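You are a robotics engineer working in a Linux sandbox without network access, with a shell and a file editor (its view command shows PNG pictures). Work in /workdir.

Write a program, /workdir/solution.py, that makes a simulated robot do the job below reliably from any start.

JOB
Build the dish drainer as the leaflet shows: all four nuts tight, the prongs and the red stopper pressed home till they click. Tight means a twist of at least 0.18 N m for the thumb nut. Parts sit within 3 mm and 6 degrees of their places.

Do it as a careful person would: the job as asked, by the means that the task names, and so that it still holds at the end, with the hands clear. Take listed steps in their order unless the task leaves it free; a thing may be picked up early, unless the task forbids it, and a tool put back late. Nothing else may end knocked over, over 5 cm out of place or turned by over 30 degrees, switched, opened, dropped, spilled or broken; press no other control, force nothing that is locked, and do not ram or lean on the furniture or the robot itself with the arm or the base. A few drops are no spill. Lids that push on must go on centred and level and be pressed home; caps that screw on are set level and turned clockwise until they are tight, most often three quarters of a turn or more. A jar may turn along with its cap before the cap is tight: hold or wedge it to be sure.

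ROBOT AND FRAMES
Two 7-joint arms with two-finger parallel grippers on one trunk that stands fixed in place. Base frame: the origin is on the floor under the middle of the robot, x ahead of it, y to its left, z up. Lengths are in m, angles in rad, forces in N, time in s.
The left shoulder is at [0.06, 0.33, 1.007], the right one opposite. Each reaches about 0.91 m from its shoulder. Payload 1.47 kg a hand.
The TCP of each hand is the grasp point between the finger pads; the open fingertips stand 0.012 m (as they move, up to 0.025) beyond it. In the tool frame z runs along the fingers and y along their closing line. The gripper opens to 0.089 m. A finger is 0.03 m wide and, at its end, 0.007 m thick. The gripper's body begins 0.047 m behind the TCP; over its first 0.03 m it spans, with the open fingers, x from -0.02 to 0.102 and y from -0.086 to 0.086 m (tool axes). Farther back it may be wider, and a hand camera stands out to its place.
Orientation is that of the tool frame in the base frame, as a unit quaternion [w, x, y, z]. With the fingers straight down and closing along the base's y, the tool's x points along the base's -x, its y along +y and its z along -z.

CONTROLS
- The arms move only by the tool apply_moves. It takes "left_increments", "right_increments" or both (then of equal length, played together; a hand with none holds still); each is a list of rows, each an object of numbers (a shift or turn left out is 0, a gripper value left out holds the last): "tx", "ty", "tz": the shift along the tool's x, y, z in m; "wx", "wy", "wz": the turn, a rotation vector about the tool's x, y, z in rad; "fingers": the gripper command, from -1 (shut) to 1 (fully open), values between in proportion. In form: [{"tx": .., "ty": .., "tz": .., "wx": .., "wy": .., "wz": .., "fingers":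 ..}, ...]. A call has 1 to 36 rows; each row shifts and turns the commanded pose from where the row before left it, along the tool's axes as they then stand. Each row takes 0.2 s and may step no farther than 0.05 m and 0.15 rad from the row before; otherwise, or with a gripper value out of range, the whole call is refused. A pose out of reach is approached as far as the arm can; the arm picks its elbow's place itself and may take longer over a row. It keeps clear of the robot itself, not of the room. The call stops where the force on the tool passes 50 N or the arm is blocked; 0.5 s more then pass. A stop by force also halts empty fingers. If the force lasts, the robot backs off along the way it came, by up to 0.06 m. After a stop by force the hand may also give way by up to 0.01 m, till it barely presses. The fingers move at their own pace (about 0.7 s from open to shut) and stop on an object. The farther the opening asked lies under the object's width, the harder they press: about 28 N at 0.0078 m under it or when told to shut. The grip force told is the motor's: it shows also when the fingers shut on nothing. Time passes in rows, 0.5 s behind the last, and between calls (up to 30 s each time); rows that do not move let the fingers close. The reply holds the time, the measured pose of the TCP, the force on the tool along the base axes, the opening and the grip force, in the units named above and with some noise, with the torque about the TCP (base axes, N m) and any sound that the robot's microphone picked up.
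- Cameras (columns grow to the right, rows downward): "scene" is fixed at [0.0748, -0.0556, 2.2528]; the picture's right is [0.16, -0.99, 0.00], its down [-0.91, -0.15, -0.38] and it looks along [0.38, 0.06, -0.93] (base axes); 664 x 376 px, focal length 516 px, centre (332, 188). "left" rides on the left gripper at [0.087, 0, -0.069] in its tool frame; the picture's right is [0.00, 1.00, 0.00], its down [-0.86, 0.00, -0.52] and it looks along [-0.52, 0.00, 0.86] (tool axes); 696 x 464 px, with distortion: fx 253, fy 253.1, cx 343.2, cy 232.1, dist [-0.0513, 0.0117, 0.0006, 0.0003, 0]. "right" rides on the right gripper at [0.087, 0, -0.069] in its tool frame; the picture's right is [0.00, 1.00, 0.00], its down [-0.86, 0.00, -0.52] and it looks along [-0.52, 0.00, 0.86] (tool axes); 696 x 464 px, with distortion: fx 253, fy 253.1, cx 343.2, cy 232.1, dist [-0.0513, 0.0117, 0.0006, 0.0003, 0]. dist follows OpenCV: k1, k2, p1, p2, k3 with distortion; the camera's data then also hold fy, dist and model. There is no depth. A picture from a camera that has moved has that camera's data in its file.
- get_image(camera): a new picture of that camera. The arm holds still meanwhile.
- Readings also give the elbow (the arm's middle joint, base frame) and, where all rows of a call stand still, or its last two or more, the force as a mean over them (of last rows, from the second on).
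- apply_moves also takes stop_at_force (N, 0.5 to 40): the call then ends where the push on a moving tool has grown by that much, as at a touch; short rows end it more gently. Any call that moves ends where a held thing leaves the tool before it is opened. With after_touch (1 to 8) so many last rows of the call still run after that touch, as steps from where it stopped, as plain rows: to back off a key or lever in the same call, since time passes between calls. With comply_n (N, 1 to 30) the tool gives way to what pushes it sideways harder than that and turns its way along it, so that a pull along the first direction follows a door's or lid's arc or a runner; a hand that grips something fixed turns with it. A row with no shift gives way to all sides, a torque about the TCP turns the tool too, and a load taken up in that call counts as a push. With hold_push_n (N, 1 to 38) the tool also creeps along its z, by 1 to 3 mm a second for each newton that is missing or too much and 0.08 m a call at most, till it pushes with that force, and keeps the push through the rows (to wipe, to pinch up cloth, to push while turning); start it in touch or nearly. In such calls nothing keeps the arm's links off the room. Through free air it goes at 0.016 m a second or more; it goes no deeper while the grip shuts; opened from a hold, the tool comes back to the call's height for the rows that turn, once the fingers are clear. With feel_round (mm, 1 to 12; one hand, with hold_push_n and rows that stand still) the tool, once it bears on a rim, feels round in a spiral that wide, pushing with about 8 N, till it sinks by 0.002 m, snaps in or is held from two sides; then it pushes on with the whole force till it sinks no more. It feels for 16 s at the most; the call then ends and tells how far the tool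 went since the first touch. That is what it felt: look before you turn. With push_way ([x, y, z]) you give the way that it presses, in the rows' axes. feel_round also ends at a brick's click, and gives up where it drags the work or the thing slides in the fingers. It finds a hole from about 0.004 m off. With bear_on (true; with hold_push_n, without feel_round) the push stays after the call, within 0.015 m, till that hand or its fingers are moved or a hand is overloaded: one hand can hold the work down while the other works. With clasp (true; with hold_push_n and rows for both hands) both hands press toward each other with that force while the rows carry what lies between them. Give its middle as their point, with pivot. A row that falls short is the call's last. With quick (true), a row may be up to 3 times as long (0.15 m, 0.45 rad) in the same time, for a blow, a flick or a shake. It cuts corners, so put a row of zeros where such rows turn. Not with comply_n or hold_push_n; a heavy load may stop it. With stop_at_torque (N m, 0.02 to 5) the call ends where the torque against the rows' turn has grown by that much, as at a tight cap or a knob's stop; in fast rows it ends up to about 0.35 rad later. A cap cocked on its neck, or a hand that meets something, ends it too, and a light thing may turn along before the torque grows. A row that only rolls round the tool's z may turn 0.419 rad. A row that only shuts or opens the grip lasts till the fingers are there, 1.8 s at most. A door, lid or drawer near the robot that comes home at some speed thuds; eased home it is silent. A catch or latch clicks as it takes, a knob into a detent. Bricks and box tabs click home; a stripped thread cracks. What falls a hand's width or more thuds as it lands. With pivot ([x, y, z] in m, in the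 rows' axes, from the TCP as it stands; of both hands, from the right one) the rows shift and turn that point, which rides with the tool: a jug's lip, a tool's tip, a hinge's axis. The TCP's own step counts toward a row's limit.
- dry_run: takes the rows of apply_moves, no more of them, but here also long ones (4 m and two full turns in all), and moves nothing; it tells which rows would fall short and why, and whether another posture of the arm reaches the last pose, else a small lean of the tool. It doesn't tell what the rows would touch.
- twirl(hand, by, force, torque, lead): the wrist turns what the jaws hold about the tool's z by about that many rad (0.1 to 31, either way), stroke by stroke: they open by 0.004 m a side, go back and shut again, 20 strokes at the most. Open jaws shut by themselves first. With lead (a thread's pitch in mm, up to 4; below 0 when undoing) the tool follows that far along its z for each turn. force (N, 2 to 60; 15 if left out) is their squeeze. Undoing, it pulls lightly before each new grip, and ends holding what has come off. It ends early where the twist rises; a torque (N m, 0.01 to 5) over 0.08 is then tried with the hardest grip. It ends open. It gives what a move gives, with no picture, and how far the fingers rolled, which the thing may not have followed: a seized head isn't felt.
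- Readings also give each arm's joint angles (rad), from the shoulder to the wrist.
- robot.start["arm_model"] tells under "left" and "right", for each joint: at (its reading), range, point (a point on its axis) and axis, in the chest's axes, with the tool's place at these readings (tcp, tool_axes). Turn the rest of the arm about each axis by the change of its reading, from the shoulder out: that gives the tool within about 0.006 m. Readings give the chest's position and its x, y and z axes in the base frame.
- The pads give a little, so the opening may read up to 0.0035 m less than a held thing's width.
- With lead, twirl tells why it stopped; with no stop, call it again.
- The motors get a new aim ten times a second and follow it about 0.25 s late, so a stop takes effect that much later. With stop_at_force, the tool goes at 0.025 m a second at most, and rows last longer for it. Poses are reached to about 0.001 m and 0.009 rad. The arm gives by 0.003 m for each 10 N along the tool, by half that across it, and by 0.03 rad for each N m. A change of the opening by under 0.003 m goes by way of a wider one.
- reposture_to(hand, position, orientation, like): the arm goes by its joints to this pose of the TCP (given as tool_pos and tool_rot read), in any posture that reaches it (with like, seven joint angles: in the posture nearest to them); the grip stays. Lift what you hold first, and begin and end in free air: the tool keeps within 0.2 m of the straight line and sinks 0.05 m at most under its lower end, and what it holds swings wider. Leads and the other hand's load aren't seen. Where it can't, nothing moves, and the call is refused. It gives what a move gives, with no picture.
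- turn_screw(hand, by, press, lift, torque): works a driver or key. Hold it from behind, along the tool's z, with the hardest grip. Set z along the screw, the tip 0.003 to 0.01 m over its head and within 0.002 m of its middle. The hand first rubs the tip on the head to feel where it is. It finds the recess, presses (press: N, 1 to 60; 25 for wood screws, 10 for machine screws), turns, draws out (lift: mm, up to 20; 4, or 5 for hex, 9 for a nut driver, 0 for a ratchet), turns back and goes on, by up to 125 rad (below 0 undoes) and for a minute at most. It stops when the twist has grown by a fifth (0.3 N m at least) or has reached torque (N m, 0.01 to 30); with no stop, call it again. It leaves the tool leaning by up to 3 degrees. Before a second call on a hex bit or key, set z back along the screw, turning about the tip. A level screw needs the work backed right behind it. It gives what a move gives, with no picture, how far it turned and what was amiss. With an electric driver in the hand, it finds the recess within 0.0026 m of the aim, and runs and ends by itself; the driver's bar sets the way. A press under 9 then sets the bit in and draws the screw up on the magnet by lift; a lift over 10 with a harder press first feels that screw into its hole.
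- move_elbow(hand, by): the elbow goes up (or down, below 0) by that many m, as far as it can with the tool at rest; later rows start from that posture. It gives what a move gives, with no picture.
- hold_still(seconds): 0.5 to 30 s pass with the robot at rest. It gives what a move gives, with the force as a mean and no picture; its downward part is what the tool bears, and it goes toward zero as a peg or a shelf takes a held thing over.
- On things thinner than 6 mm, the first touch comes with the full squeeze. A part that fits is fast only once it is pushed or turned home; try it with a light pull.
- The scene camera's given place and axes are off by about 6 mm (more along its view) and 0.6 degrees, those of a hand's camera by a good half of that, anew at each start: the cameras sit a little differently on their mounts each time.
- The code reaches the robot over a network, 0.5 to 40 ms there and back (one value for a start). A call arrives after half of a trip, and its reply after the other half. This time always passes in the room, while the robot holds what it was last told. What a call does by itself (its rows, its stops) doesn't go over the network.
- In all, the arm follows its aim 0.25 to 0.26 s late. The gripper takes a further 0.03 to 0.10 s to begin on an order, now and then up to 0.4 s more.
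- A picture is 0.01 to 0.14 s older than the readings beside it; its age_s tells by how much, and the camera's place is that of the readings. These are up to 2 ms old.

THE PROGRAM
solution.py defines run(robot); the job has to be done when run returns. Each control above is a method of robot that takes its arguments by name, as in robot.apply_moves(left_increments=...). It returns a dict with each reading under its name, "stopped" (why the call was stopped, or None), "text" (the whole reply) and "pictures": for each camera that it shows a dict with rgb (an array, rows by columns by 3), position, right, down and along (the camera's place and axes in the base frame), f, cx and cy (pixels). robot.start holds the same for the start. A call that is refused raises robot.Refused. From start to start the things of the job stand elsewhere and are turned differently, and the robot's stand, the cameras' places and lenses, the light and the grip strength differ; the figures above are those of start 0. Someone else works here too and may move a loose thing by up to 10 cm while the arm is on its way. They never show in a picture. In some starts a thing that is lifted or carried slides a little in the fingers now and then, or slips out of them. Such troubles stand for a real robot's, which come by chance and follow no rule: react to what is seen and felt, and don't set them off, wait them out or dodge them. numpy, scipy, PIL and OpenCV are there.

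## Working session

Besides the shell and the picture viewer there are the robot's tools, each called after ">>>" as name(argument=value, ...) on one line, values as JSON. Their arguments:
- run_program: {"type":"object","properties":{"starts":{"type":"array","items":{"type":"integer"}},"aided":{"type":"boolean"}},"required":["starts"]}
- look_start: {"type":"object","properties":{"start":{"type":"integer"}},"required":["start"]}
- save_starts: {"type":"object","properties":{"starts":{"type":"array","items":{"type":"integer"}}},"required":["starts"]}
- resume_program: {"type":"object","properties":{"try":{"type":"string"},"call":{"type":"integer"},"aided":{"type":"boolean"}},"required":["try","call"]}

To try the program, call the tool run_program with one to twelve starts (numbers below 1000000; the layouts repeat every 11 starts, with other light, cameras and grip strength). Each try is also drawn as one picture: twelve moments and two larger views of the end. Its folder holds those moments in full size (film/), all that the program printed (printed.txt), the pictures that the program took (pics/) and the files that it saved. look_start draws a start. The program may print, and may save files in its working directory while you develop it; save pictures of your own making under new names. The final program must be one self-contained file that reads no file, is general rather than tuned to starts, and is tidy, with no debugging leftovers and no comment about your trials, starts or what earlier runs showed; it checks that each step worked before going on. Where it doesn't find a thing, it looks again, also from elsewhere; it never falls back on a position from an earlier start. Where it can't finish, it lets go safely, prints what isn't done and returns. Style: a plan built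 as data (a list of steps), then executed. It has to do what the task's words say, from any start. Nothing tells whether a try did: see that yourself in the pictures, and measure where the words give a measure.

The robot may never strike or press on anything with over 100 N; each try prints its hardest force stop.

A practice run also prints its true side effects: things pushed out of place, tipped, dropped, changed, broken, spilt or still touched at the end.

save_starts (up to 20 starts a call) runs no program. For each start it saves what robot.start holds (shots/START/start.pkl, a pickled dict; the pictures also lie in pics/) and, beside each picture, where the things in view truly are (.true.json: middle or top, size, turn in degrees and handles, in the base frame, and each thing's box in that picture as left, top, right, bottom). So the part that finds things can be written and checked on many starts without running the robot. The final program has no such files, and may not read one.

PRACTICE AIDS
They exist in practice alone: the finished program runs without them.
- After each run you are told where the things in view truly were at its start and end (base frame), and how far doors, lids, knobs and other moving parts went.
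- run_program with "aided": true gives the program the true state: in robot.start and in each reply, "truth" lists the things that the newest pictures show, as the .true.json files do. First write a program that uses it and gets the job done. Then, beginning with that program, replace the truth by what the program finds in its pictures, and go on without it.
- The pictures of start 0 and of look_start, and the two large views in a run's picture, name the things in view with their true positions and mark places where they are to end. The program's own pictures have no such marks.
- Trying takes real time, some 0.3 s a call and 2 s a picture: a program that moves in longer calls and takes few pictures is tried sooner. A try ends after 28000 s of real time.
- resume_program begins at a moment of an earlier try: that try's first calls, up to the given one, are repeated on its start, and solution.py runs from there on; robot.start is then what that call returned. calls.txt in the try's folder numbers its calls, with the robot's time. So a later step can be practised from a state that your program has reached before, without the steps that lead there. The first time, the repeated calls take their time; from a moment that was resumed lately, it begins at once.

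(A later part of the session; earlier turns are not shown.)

```bash
cd /workdir; cat src/d_vision.py src/e_world.py
```

```text
# ---------------------------------------------------------------------------- finding things

WORK_AREA = ((0.12, -0.8), (1.1, 0.8))
WIDE_REACHES = (8, 8, 6, 4, 3, 2, 2)
MOUNT_SPREAD = np.array([3 * MM, 3 * MM, 5 * MM, 0.005, 0.005, 0.005])


def balance_colours(camera, views):
    """Scales the colours so that the table top looks the same in any light."""
    samples = np.vstack([Grid(view.eye - 0.3, view.eye + 0.3, 6 * MM)
                        .overhead(view, view.raw * view.clear()[..., None], TABLE).reshape(-1, 3) for view in views])
    samples = samples[samples.min(1) > 15].astype(np.float32)
    warmth = np.log(samples[:, 0] / samples[:, 2])
    typical = np.percentile(warmth, 85)
    for _ in range(5):
        wooden = np.abs(warmth - typical) < 0.15
        typical = np.median(warmth[wooden])
    camera.balance = WOOD / np.median(samples[wooden], 0)


def slopes(view, points, outward, about):
    """How far out (px) each outline point goes for a unit shift or turn along the axes of the frame about."""
    axes, arms = about[:3, :3].T, points - about[:3, 3]
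    motions = np.concatenate([np.broadcast_to(axes[:, None], (3,) + arms.shape), np.cross(axes[:, None], arms)])
    return ((view.project(points + 1e-5 * motions) - view.project(points)) * outward).sum(2).T / 1e-5


def fit(thing, views, spread=None, about=None, reaches=(6, 5, 4, 3, 2, 2), hidden_by=(), cameras=()):
    """Moves a thing until its outline lies on edges, and notes in thing.match how much of it does.

    spread is how far it may be expected to shift and turn along the axes of the frame about. The mounts of the
    given cameras are corrected along with it."""
    spread = thing.kind.spread if spread is None else spread
    about = upright(thing.position, yaw_of(thing.frame)) if about is None else about
    relative, masks, images = inverse(about) @ thing.frame, [view.clear(hidden_by) for view in views], {}
    scale = np.concatenate([spread] + [MOUNT_SPREAD] * len(cameras))
    state = np.concatenate([np.zeros(6)] + [difference(camera.mount, np.eye(4)) / MOUNT_SPREAD for camera in cameras])
    for reach in reaches:
        stiffness, pull, matched, counted = np.eye(len(state)), -state, 0, 0
        for view, mask in zip(views, masks):
            for channel, points, outward in thing.kind.outlines(view, thing.frame):
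                if (view, channel) not in images:
                    images[view, channel] = view.rgb @ np.float32(channel)
                found, fall, shown = find_edges(images[view, channel], mask, view.project(points), outward, reach)
                rows = np.zeros((len(points), len(state)))
                rows[:, :6] = slopes(view, points, outward, about)
                if view.camera in cameras:
                    first = 6 + 6 * cameras.index(view.camera)
                    rows[:, first:first + 6] = -slopes(view, points, outward, view.frame)
                rows *= scale
                weights = shown * np.clip(fall / 20, 0, 1) ** 2 / (1 + (4 * found / reach) ** 2)
                stiffness, pull = stiffness + rows.T * weights @ rows, pull + rows.T @ (weights * found)
                if channel == thing.kind.channel:
                    matched += np.sum(shown * (fall > 6) * np.clip(1.5 - np.abs(found), 0, 1))
                    counted += shown.sum()
        state = state + np.linalg.solve(stiffness, pull)
        steps = [pose(step[:3], step[3:]) for step in (state * scale).reshape(-1, 6)]
        thing.frame = about @ steps[0] @ relative
        for camera, step in zip(cameras, steps[1:]):
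            camera.mount = step
    thing.match = matched / max(counted, 15)
    return thing


def evidence_maps(kind, views, grid, heights, hidden_by=()):
    """For each height, a map of how much its points look like the kind, going by all the views together."""
    images = []
    for view in views:
        shown = view.clear(hidden_by).astype(np.float32)
        images.append(np.dstack([kind.evidence(view.rgb) * shown, shown]).astype(np.float32))
    for z in heights:
        total, seen = cv2.split(sum(grid.overhead(view, image, z) for view, image in zip(views, images)))
        yield cv2.GaussianBlur(total / np.maximum(seen, 1.5), (0, 0), 0.7)


def sweep(kind, views, area, floor, count, tilt=0.0):
    """The likeliest things of a kind that stand within the area."""
    stance = pose(rotvec=(tilt, 0, 0))
    probes = apply(stance, np.vstack([kind.inside, kind.outside]))
    signs = np.r_[np.full(len(kind.inside), 1 / len(kind.inside)), np.full(len(kind.outside), -1 / len(kind.outside))]
    margin = int(norm(probes[:, :2]).max() / kind.cell) + 2
    grid = Grid(np.subtract(area[0], margin * kind.cell), np.add(area[1], margin * kind.cell), kind.cell)
    heights, levels = np.unique(np.rint(probes[:, 2] / kind.cell), return_inverse=True)
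    layers = list(evidence_maps(kind, views, grid, floor + heights * kind.cell))
    yaws = np.linspace(0, kind.period, 1 + int(kind.period * margin / 2), endpoint=False)
    rows, columns = np.subtract(grid.shape, 2 * margin)
    peaks = []
    for yaw in yaws:
        score = np.zeros((rows, columns), np.float32)
        offsets = margin + np.rint(apply(spin(yaw), probes)[:, :2] / kind.cell).astype(int)
        for (u, v), level, sign in zip(offsets, levels, signs):
            score = cv2.scaleAdd(layers[level][v:v + rows, u:u + columns], sign, score)
        tops = np.argwhere((score > kind.least_score) & (score >= cv2.dilate(score, np.ones((7, 7), np.uint8))))
        peaks += [(score[v, u], u + margin, v + margin, yaw) for v, u in tops]
    chosen = []
    for score, u, v, yaw in sorted(peaks, reverse=True)[:1500]:
        thing = Thing(kind, upright(grid.points((u, v), floor), yaw) @ stance, score)
        if all(norm(thing.position - other.position) > 6 * kind.cell or 0.4 < abs(yaw - turn) < kind.period - 0.4
               for other, turn in chosen) and sum(thing.overlaps(other) for other, _ in chosen) < 2:
            chosen.append((thing, yaw))
        if len(chosen) == count:
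            break
    return [thing for thing, _ in chosen]


def hunt(kind, views, area, hidden_by):
    """The same for things that may lie any way: random poses, the best of which are varied again and again."""
    random, grid, middle = np.random.default_rng(0), Grid(*area, 3 * MM), kind.inside.mean(0)
    volume = np.array(list(evidence_maps(kind, views, grid, TABLE + grid.cell * np.arange(40), hidden_by))).T

    def rate(centres, turns):
        inside, outside = (map_coordinates(volume, (centres[:, None] + (probes - middle) @ turns.inv().as_matrix()).T
                                           / grid.cell, order=1) for probes in (kind.inside, kind.outside))
        return inside.mean(0) - 0.5 * inside.std(0) - outside.mean(0)

    trials, odds = 150000, volume.ravel().astype(float) ** 6 + 1e-12
    cells = np.transpose(np.unravel_index(random.choice(volume.size, trials, p=odds / odds.sum()), volume.shape))
    angles = np.c_[random.choice(kind.falls, trials), np.zeros(trials), random.uniform(0, 2 * np.pi, trials)]
    turns = Rotation.from_euler("xyz", random.normal(angles, 0.15))
    centres = grid.cell * cells - turns.apply(random.choice(kind.inside, trials) - middle)
    scores = rate(centres, turns)
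    for size in np.geomspace(20000, 1000, 24).astype(int):
        best = np.argsort(-scores)[:size]
        centres, turns, scores = centres[best], turns[best], scores[best]
        steps = random.normal(0, 1.2 * MM, (2, size, 3))
        steps[1] /= norm(kind.inside - middle).max()
        steps *= (rate(centres + steps[0], Rotation.from_rotvec(steps[1]) * turns) > scores)[:, None]
        centres, turns = centres + steps[0], Rotation.from_rotvec(steps[1]) * turns
        scores = rate(centres, turns)
    chosen = []
    for index in np.argsort(-scores):
        frame = pose(centres[index] + (*grid.low, TABLE), turns[index].as_rotvec()) @ shift(*-middle)
        thing = Thing(kind, frame, scores[index])
        if thing.score > kind.least_score and all(norm(thing.middle - other.middle) > 15 * MM or not kind.small
                                                  and frame[:3, 2] @ other.frame[:3, 2] < 0.9 for other in chosen):
            chosen.append(thing)
    if not kind.small:
        return chosen[:30]
    return [Thing(kind, upright(thing.middle, yaw) @ pose(rotvec=(tilt, 0, 0)) @ shift(*-middle), thing.score)
            for thing in chosen[:4] for tilt in kind.falls for yaw in np.arange(8 if tilt % np.pi else 1) * np.pi / 4]


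def nearest_views(thing, views, count=5):
    probes = apply(thing.frame, thing.kind.inside)
    showing = [view for view in views if sample(view.clear(), view.project(probes), 0).mean() > 0.4]
    return sorted(showing, key=lambda view: norm(view.eye - thing.position))[:count]


# ---------------------------------------------------------------------------- what stands on the table

TRAY_FLOOR, TRAY_RIM, HOLDER_TOP = TABLE + np.array([4, 12.5, 26]) * MM
FALLEN_SPREAD = np.array([4 * MM, 4 * MM, 4 * MM, 0.15, 0.15, 0.15])
MARGINS = np.array([0, 2, 4, 8, 14]) * MM


def disc(radius):
    return cv2.getStructuringElement(cv2.MORPH_ELLIPSE, (2 * int(round(radius)) + 1,) * 2)


def patches(mask, width):
    """The outlines of the patches in a mask that are at least so many cells wide."""
    mask = cv2.morphologyEx(mask.astype(np.uint8), cv2.MORPH_OPEN, np.ones((width, width), np.uint8))
    return [outline[:, 0] for outline in cv2.findContours(mask, cv2.RETR_EXTERNAL, cv2.CHAIN_APPROX_NONE)[0]]


def around(point, distance):
    return point[:2] - distance, point[:2] + distance


def distinct(candidates, others=()):
    """The clearest of the candidates that overlap neither each other nor the others."""
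    found = []
    for thing in sorted(candidates, key=lambda candidate: -candidate.match * candidate.score ** 0.3):
        if thing.match > thing.kind.least_match and not any(thing.overlaps(other) for other in [*others, *found]):
            found.append(thing)
    return found


class World:
    """The things that have been seen, and maps of the table: floor bears things, ground adds rims and walls."""

    def __init__(self):
        self.grid = Grid((0.0, -0.9), (1.2, 0.9), 2 * MM)
        self.base, self.leaflet, self.parts = None, None, []
        self.table = np.ones(self.grid.shape, np.uint8)
        self.floor = np.full(self.grid.shape, (TABLE + TRAY_FLOOR) / 2, np.float32)
        self.ground = self.floor.copy()

    @property
    def things(self):
        return [thing for thing in (self.base, self.leaflet) if thing] + self.parts

    def loose(self, kind):
        return [thing for thing in self.parts if thing.kind is kind and thing.seat is None]

    def seated(self, seat):
        return next((thing for thing in self.parts if thing.seat is seat), None)

    def move_base(self, frame):
        self.base.frame = frame
        for thing in self.parts:
            if thing.seat is not None:
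                thing.frame = frame @ thing.seat

    def floor_at(self, point):
        if np.all(np.abs(apply(inverse(self.base.frame), point)[:2]) < BASE.half):
            return TABLE + BASE.floor
        return float(self.grid.read(self.floor, point))

    def behind_leaflet(self, point):
        x, y, _ = apply(inverse(self.leaflet.frame), point)
        return x > 0 and abs(y) < LEAFLET.half_width

    def paint(self, layer, points, value):
        cells = ((points[:, :2] - self.grid.low) / self.grid.cell * 16).round().astype(np.int32)
        cv2.fillConvexPoly(layer, cv2.convexHull(cells), float(value), shift=4)

    def note_bump(self, points):
        """Raises the ground under points that have met something unseen."""
        layer = np.zeros_like(self.ground)
        self.paint(layer, points, points[:, 2].min())
        self.ground = np.maximum(self.ground, layer)

    def map_table(self, views):
        """Tells the table from the trays on it and the space around it, by where wood shows."""
        layers = []
        for view in views:
            rgb, clear = view.rgb, view.clear(self.things, 3)
            wood = (likeness(rgb, WOOD, 0.16) > 0.5) & (rgb[..., 0] > 50)
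            layers.append(self.grid.overhead(view, np.dstack([wood * clear, clear]).astype(np.float32), TRAY_RIM))
        wooden, seen = cv2.split(sum(layers))
        bare = patches(wooden > np.maximum(0.7 * seen, 1.5), 9)
        middle = self.grid.cells(self.base.position)
        corners = np.vstack([patch for patch in bare if norm(patch - middle).min() * self.grid.cell < 0.58])
        self.table[:] = 0
        cv2.fillConvexPoly(self.table, cv2.boxPoints(cv2.minAreaRect(corners)).round().astype(np.int32), 1)
        distances = [cv2.distanceTransform(1 - known.astype(np.uint8), cv2.DIST_L2, 3)
                     for known in (wooden > 0.9, (wooden <= 0.9) & (seen > 1.5))]
        covered, trays = (distances[1] < distances[0]) * self.table, np.zeros_like(self.table)
        for thing in (self.base, self.leaflet):
            self.paint(covered, 1.05 * thing.footprint - 0.05 * thing.footprint.mean(0), 0)
        for patch in patches(covered, 45):
            if not self.behind_leaflet(self.grid.points(patch.mean(0), TABLE)):
                cv2.fillConvexPoly(trays, cv2.convexHull(patch), 1)
        self.floor[:] = np.where(cv2.erode(trays, disc(4)), TRAY_FLOOR, TABLE)
        self.ground[:] = np.where(trays > cv2.erode(trays, disc(2)), TRAY_RIM, self.floor)
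        for hoop in self.loose(HOOP):
            for foot in HOOP.wire[[0, -1]]:
                self.paint(self.ground, apply(hoop.frame, foot + box((-11, 11), (-22, 22), [0]) * MM), HOLDER_TOP)
        rows = np.flatnonzero(self.table.any(1))
        self.ground[:rows[0] + 20] = self.ground[rows[-1] + 20:] = TABLE + 1

    def heights(self, without=()):
        """A map of how high everything but these things reaches."""
        layer = np.zeros_like(self.ground)
        pieces = [piece for thing in self.things if thing not in without for piece in thing.pieces]
        for piece in sorted(pieces, key=lambda points: points[:, 2].max()):
            self.paint(layer, piece, piece[:, 2].max())
        return np.maximum(layer, self.ground)

    def obstacles(self, without=()):
        """That map, widened by each of the MARGINS in turn."""
        layer = self.heights(without)
        return np.dstack([cv2.dilate(layer, disc(margin / self.grid.cell)) for margin in MARGINS])

    def room(self, obstacles, points):
        """How many of the MARGINS these points keep; 0 means that they touch something."""
        return int(np.all(points[:, 2:] > self.grid.read(obstacles, points), 0).sum())

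    def plausible(self, thing):
        return (self.grid.read(self.table, thing.footprint).any() and not self.behind_leaflet(thing.position)
                and (thing.kind is not NUT or norm(apply(inverse(self.base.frame), thing.middle)[:2] - BASE.drain) > 15 * MM))

    def spot(self, kind, views, area, wanted):
        """The loose things of a kind that the views show within the area, the clearest first."""
        others = [thing for thing in self.parts if thing.seat is not None or (thing.kind is not kind and thing.match)]
        standing = [thing for tilt in kind.stands
                    for thing in sweep(kind, views, area, TRAY_FLOOR + kind.perch, kind.count + 5, tilt)]
        for thing in filter(self.plausible, standing):
            thing.frame[2, 3] = self.floor_at(thing.position) + kind.perch
            fit(thing, nearest_views(thing, views), reaches=WIDE_REACHES)
        found = distinct(standing, others)
        sure = [thing for thing in found if thing.match > kind.sure_match]
        if len(sure) < wanted:
            fallen = hunt(kind, views, area, others + sure)
            for thing in filter(self.plausible, fallen):
                fit(thing, nearest_views(thing, views), FALLEN_SPREAD, upright(thing.middle), WIDE_REACHES)
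                thing.match -= 0.05 if np.vstack(thing.pieces)[:, 2].min() > TABLE - 3 * MM else 1
            found = sure + distinct([thing for thing in found + fallen
                                     if all(norm(thing.middle - other.middle) > 12 * MM for other in others + sure)])
        return found[:kind.count]

    def update(self, views, area, kinds=PARTS):
        """Brings the loose parts within the area up to date. One that doesn't show keeps its place, with no match."""
        for kind in kinds:
            known = self.loose(kind)
            missing = kind.count - sum(thing.kind is kind for thing in self.parts)
            if not missing and all(thing.match for thing in known):
                continue
            lost = [thing for thing in known
                    if not thing.match or np.all((area[0] < thing.position[:2]) & (thing.position[:2] < area[1]))]
            for thing in lost:
                thing.match = 0.0
            strangers = []
            for new in self.spot(kind, views, area, missing + len(lost)):
                old = next((thing for thing in known if norm(thing.middle - new.middle) < 12 * MM), None)
                if old:
                    old.adopt(new)
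                else:
                    strangers.append(new)
            for new in strangers:
                lost = [thing for thing in lost if not thing.match]
                if missing:
                    self.parts.append(new)
                    missing -= 1
                elif lost:
                    min(lost, key=lambda thing: norm(thing.position - new.position)).adopt(new)
```

```bash
cd /workdir; cat src/f_arm.py src/g_plan.py
```

```text
# ---------------------------------------------------------------------------- arms

UPPER_ARM, FOREARM, FOREARM_KINK = 0.298, 0.351, 0.22
WRIST_BEHIND, WRIST_ASIDE = 0.247, 0.076
WRIST_NEAREST, WRIST_FARTHEST = 0.175, 0.638
ROLL_LIMIT, TWIST_LIMIT = 2.5, 0.35


class Trouble(Exception):
    """A step went wrong in a way that a fresh attempt may mend."""


class Arm:
    """One arm with its gripper and camera. aim is the commanded pose, tool the measured one."""

    def __init__(self, robot, side):
        self.robot, self.side, self.reply = robot, side, robot.start
        self.sign = 1 if side == "left" else -1
        self.shoulder = np.add(robot.start["chest position"], robot.start["arm_model"][side]["point"][0])
        self.rest = tool_pose([0.38, 0.37 * self.sign, TABLE + 0.3], -0.3 * self.sign)
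        self.aim = self.tool
        self.camera = Camera()
        self.sounds = ""

    def read(self, name):
        return np.array(self.reply[f"{self.side}_{name}"])

    @property
    def tool(self):
        return pose(self.read("tool_pos"), Rotation.from_quat(np.roll(self.read("tool_rot"), -1)).as_rotvec())

    @property
    def opening(self):
        return float(self.read("width"))

    @property
    def clicked(self):
        return "snap" in self.sounds or "click" in self.sounds

    def holds(self, kind):
        return kind.width - 3.5 * MM < self.opening < kind.width + 1.5 * MM

    def look(self):
        return View(self.robot.get_image(camera=self.side)["pictures"][self.side], self.camera, self.opening)

    def wrist(self, tool):
        """Where the wrist's middle joint is, seen from the shoulder."""
        line = tool[:3, 3] - WRIST_BEHIND * tool[:3, 2] - self.shoulder
        return line - WRIST_ASIDE * unit(line - line @ tool[:3, 2] * tool[:3, 2])

    def bearing(self, tool):
        x, y, _ = self.wrist(tool)
        return np.arctan2(y, x)

    def stretch(self, tool):
        return norm(self.wrist(tool))

    def bend(self, tool):
        """The angle between forearm and tool, below 0 if the wrist is bent backward. Near 0, the arm flails."""
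        stretch = self.stretch(tool)
        slope = np.arccos((FOREARM ** 2 + stretch ** 2 - UPPER_ARM ** 2) / (2 * FOREARM * stretch)) + FOREARM_KINK \
            - np.arcsin(self.wrist(tool)[2] / stretch)
        along, aside, up = tool[:3, 2] @ (spin(self.bearing(tool)) @ pose(rotvec=(0, slope, 0)))[:3, :3]
        return np.copysign(np.arccos(along), 0.7 * abs(aside) - up)

    def roll(self, tool):
        """About how far the last joint stands from its middle."""
        x, y, _ = (tool[:3, 3] - self.shoulder) @ tool[:3, :3]
        return np.arctan2(y, x)

    def reaches(self, tool):
        return (WRIST_NEAREST < self.stretch(tool) < WRIST_FARTHEST and abs(self.roll(tool)) < ROLL_LIMIT
                and self.sign * (tool[1, 3] + 0.1 * tool[1, 0]) > -0.12 - 0.25 * tool[0, 3]
                and self.sign * self.bearing(tool) > -1.0 and self.bend(tool) > -0.15)

    def strain(self, tool):
        return 0.1 * self.roll(tool) ** 2 + 30 * max(self.stretch(tool) - 0.6, 0) + 15 * max(0.3 - self.bend(tool), 0)

    def between(self, start, goal, step=0.045):
        """Poses a row apart that lead to goal without winding up the wrist or passing close by the shoulder."""
        ends = []
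        for tool in (start, goal):
            yaw, pitch, bank = Rotation.from_matrix(tool[:3, :3] * [1, -1, -1]).as_euler("ZYX")
            bearing = self.bearing(tool)
            ends.append(np.r_[tool[:3, 3] - self.shoulder, bearing + wrap(yaw - bearing), pitch, bank])
        change = ends[1] - ends[0]
        count = int(max(norm(change[:3]) / step, np.abs(change[3:]).sum() / 0.14)) + 1
        nearest = min(norm(ends[0][:2]), norm(ends[1][:2]), 0.28)
        poses = []
        for state in np.linspace(*ends, count + 1)[1:]:
            state[0] = max(state[0], np.sqrt(max(nearest ** 2 - state[1] ** 2, 0)))
            poses.append(tool_pose(state[:3] + self.shoulder, state[3], -state[4]) @ pose(rotvec=(state[5], 0, 0)))
        longest = norm(np.diff([tool[:3, 3] for tool in [start] + poses], axis=0)).max()
        return poses if longest < 0.049 else self.between(start, goal, 0.8 * step)

    def send(self, rows, aim, **options):
        """Plays rows that lead to aim, and tells whether they were stopped or fell short."""
        self.reply = self.robot.apply_moves(**{f"{self.side}_increments": rows}, **options)
        self.sounds += str(self.reply.get("heard", ""))
        short = bool(self.reply["stopped"]) or "out of reach" in self.reply["text"]
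        self.aim = self.tool if short else aim
        return short

    def follow(self, poses, opening=None, **options):
        for first in range(0, len(poses), 36):
            rows, aim = [], self.aim
            for goal in poses[first:first + 36]:
                change, aim = inverse(aim) @ goal, goal
                values = np.r_[change[:3, 3], rotvec_of(change)].round(7).tolist()
                rows.append(dict(zip(("tx", "ty", "tz", "wx", "wy", "wz"), values)))
            if opening is not None:
                rows[0].update(fingers_row(opening))
            if self.send(rows, aim, **options):
                return True
        return False

    def go(self, *goals, opening=None, step=0.045):
        """Moves through free air."""
        poses = [self.aim]
        for goal in goals:
            poses += self.between(poses[-1], goal, step)
        if self.follow(poses[1:] + poses[-1:], opening) and norm(difference(goals[-1], self.tool)[:3]) > 4 * MM:
            raise Trouble(f"the {self.side} arm fell short: {self.reply['stopped'] or 'out of reach'}")

    def settle(self, goal, heights=(5 * MM, 2.5 * MM, 0.0)):
        """Comes down on goal in small steps, each of which takes out most of the remaining error."""
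        for height in heights:
            error = difference(shift(z=height) @ goal, self.tool) * [0.8, 0.8, 1, 0.8, 0.8, 0.8]
            self.follow(self.between(self.aim, nudged(self.aim, error)))

    def feel(self, goal, force, step=2 * MM):
        """Moves slowly toward goal and tells whether something pushed back on the way."""
        return self.follow(self.between(self.aim, goal, step), stop_at_force=force)

    def descend(self, goal):
        """Moves down through air that ought to be free."""
        if self.feel(goal, 8, 10 * MM) and norm(difference(goal, self.tool)[:3]) > 4 * MM:
            raise Trouble(f"the {self.side} hand was stopped on its way down")

    def pull(self, height):
        """Rises gently and tells whether the load came free."""
        goal = shift(z=height) @ self.aim
        return any(not self.feel(goal, 3.5, 3 * MM) for _ in range(2)) and self.read("force")[2] > -4

    def twist(self, angle, step=0.4, **options):
        """Rolls the tool clockwise about its own axis and tells whether that was stopped."""
        count = int(abs(angle) / step) + 1
        return self.follow([self.aim @ spin(angle * (row + 1) / count) for row in range(count)], **options)

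    def grip(self, opening):
        self.send([fingers_row(opening)], self.aim)

    def untwist(self):
        """Turns the upper arm back toward the plane of the arm, or the elbow would swing out sideways."""
        joints = self.read("joint angles")
        if abs(joints[2]) < TWIST_LIMIT:
            return
        joints[[0, 2]] = -self.sign * self.bearing(self.tool), 0.0
        try:
            self.reply = self.robot.reposture_to(hand=self.side, position=self.read("tool_pos").tolist(),
                                                 orientation=self.read("tool_rot").tolist(), like=joints.tolist())
        except self.robot.Refused:
            return
        self.aim = self.tool


def fingers_row(opening):
    return {"fingers": float(np.clip(2 * opening / FULLY_OPEN - 1, -1, 1))}


# ---------------------------------------------------------------------------- choosing grips and ways

CARRY_HEIGHT = TABLE + 0.125
RELEASE_GAP = 5 * MM
FLUTE = np.pi / 6
Carry = namedtuple("Carry", "cost arm thing grip opening target")


def lattice(corners, spacing):
    """Points on the faces of a block whose corners are ordered as box() orders them."""
    block = corners.reshape(2, 2, 2, 3)
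    for axis in range(3):
        count = int(norm(np.diff(block, axis=axis)).max() / spacing) + 2
        block = np.linspace(block.take(0, axis), block.take(1, axis), count, axis=axis)
    surface = np.ones(block.shape[:3], bool)
    surface[1:-1, 1:-1, 1:-1] = False
    return block[surface]


@lru_cache(maxsize=64)
def gripper_points(opening):
    """Points on the fingers, the gripper's body, the camera and the wrist, in tool axes."""
    fingers = finger_blocks(opening)
    body = [box((-38, 38), (-66, 66), (-150, -58)) * MM, box((38, 120), (-25, 25), (-110, -54)) * MM]
    return np.vstack([lattice(block, 4 * MM) for block in fingers[:2]]
                     + [lattice(block, 9 * MM) for block in fingers[2:] + body]
                     + [lattice(box((-50, 50), (-50, 50), (-300, -150)) * MM, 30 * MM)])


def raised(tool, points):
    """The tool's pose, lifted until these points on it pass over everything that stands on the table."""
    return shift(z=max(0.0, CARRY_HEIGHT - apply(tool, points)[:, 2].min())) @ tool


def backed_off(tool, height):
    """The tool's pose, lifted by height in the plane of the finger pads."""
    way = UP - tool[2, 1] * tool[:3, 1]
    return shift(*height * way / way[2]) @ tool


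def best_turn(world, obstacles, arm, kind, frame, grip, opening):
    """Of the turns that leave a part at frame looking the same, the one that suits the grip best, and its cost."""
    best, first = (np.inf, None), 0.0 if kind.period else np.arctan2(-frame[2, 0], frame[2, 1])
    for turn in first + np.arange(0, 2 * np.pi - 0.01, kind.period or np.pi / 12):
        tool = frame @ spin(turn) @ grip
        high = shift(z=CARRY_HEIGHT - frame[2, 3]) @ tool
        if tool[2, 2] < -0.3 and abs(tool[2, 1]) < 0.6 and arm.reaches(tool) and arm.reaches(high):
            room = world.room(obstacles, apply(tool, gripper_points(opening)))
            cost = (np.inf, 8, 3, 1, 0.3, 0)[room] + max(arm.strain(tool), arm.strain(high))
            best = min(best, (cost, spin(turn)), key=lambda option: option[0])
    return best


def plan_carry(world, arms, thing, target, obstacles=None):
    """The easiest way for one arm to take a thing to target, or None. grip is the tool's pose in the thing's frame."""
    kind, best = thing.kind, None
    obstacles = world.obstacles([thing]) if obstacles is None else obstacles
    options = [(effort + extra, grip, kind.width + 2 * gap)
               for effort, grip in kind.grips(thing.fallen) for extra, gap in ((0, kind.gap), (1.5, kind.gap / 2))]
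    for (effort, grip, opening), arm in product(sorted(options, key=lambda option: option[0]), arms):
        if best and effort > best.cost:
            break
        taking, take = best_turn(world, obstacles, arm, kind, thing.frame, grip, opening)
        if take is None:
            continue
        leaving, leave = best_turn(world, obstacles, arm, kind, target, grip, kind.width + 2 * RELEASE_GAP)
        if leave is not None and (best is None or effort + taking + leaving < best.cost):
            best = Carry(effort + taking + leaving, arm, thing, take @ grip, opening, target @ leave @ inverse(take))
    return best


def free_places(world, thing, near, keep_out=()):
    """Poses where a thing can stand with room around it, the nearest to the given point first."""
    heights = world.heights([thing])
    taken = ((heights > world.floor + 1 * MM) | (world.table == 0)).astype(np.uint8)
    for corners in keep_out:
        world.paint(taken, corners, 1)
    room = cv2.distanceTransform(1 - taken, cv2.DIST_L2, 3) * world.grid.cell
    spots = box(np.arange(0.25, 0.8, 0.02), np.arange(-0.5, 0.5, 0.02), [TABLE])
    places = []
    for spot in spots[np.argsort(norm(spots[:, :2] - near[:2]))]:
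        for yaw in (0, np.pi / 2) if thing.kind.period else (0,):
            place = upright((*spot[:2], world.floor_at(spot) + 4 * MM), yaw)
            spare = world.grid.read(room, apply(place, thing.kind.inside)).min()
            if spare > 30 * MM and all(norm(spot - other[:3, 3]) > 0.05 for other in places):
                places.append(place)
    return places


def plan_move(world, arms, thing, near, keep_out=(), onward=None):
    """A carry that stands a thing on a free place, from which it can be taken to onward if that is given, or None.

    If a fallen thing can't be stood up in one go, it is laid where it can."""
    obstacles, places = world.obstacles([thing]), free_places(world, thing, near, keep_out)[:25]
    stages = [(place, onward) for place in places]
    if thing.fallen:
        lying = Thing(thing.kind, pose(rotvec=(min(tilt_of(thing.frame), 1.6), 0, 0)))
        rest = shift(*-lying.middle[:2], -np.vstack(lying.pieces)[:, 2].min()) @ lying.frame
        stages += [(place @ spin(yaw) @ rest, place) for place in places[:12] for yaw in np.arange(8) * np.pi / 4]
    options = []
    for place, goal in stages:
        first = plan_carry(world, arms, thing, place, obstacles)
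        second = first and (first if goal is None else plan_carry(world, arms, Thing(thing.kind, place), goal, obstacles))
        if second:
            options.append((first.cost + second.cost, first))
            if options[-1][0] < 8 or len(options) == 12:
                break
    return min(options, key=lambda option: option[0], default=(0, None))[1]


def plan_strokes(world, arm, nut):
    """The widest range of yaws, in whole flutes, through which the arm can turn a nut: where it starts, and its size."""
    obstacles, points = world.obstacles([nut]), gripper_points(NUT.width + 2 * RELEASE_GAP)
    centre = nut.position + (4.5 * MM + fingertip(NUT.width)) * UP
    best, run = (0.0, 0), 0
    for yaw in arm.bearing(tool_pose(centre, 0)) + FLUTE * np.arange(-4.5, 5):
        tool = tool_pose(centre, yaw)
        free = arm.reaches(shift(z=0.04) @ tool) and world.room(obstacles, apply(tool, points)) >= 4
        run = run + 1 if free else 0
        if run - 1 > best[1]:
            best = yaw, run - 1
    return tool_pose(centre, best[0]), best[1] * FLUTE


def within_reach(arms, base, spare):
    """Whether an upright hand reaches every stud and rail of a base at this pose."""
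    spots = apply(base, [(x, y, 0.11) for x, y in np.vstack([BASE.studs, BASE.rails])])
    return all(any(arm.stretch(tool_pose(spot, 0)) < WRIST_FARTHEST - spare for arm in arms) for spot in spots)


def plan_drag(world, arms):
    """Where the base has to stand to be within reach, as far as there is room."""
    frame, rim = world.base.frame, BASE.edges[0]
    while not within_reach(arms, frame, 6 * MM):
        nearer = shift(x=-5 * MM) @ frame
        if world.grid.read(world.ground, apply(nearer, rim)).max() > TABLE + 1 * MM \
                or not world.grid.read(world.table, apply(nearer, 0.78 * rim)).all():
            break
        frame = nearer
    return frame


def plan_rim_grip(world, arms, goal, opening):
    """An arm, and a grip on the base's near rim in the base's frame, that can slide the base to goal."""
    obstacles, options = world.obstacles(), []
    out = min(circle(4), key=lambda side: world.base.frame[0, :3] @ side)
    for offset in np.arange(-0.09, 0.1, 0.015):
        point = out * (np.r_[BASE.half, 0] - 1.5 * MM) + offset * np.cross(UP, out) + (11 * MM + fingertip(0.004)) * UP
        for side in (-1, 1):
            grip = tool_pose(point, np.arctan2(out[1], out[0]) + side * np.pi / 2)
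            room = world.room(obstacles, apply(world.base.frame @ grip, gripper_points(opening)))
            options += [(10 * abs(offset) - room, arm, grip) for arm in arms if room
                        and all(arm.reaches(shift(z=0.11) @ frame @ grip) for frame in (world.base.frame, goal))]
    if not options:
        raise Trouble("no hand can get at the base's rim")
    return min(options, key=lambda option: option[0])[1:]
```

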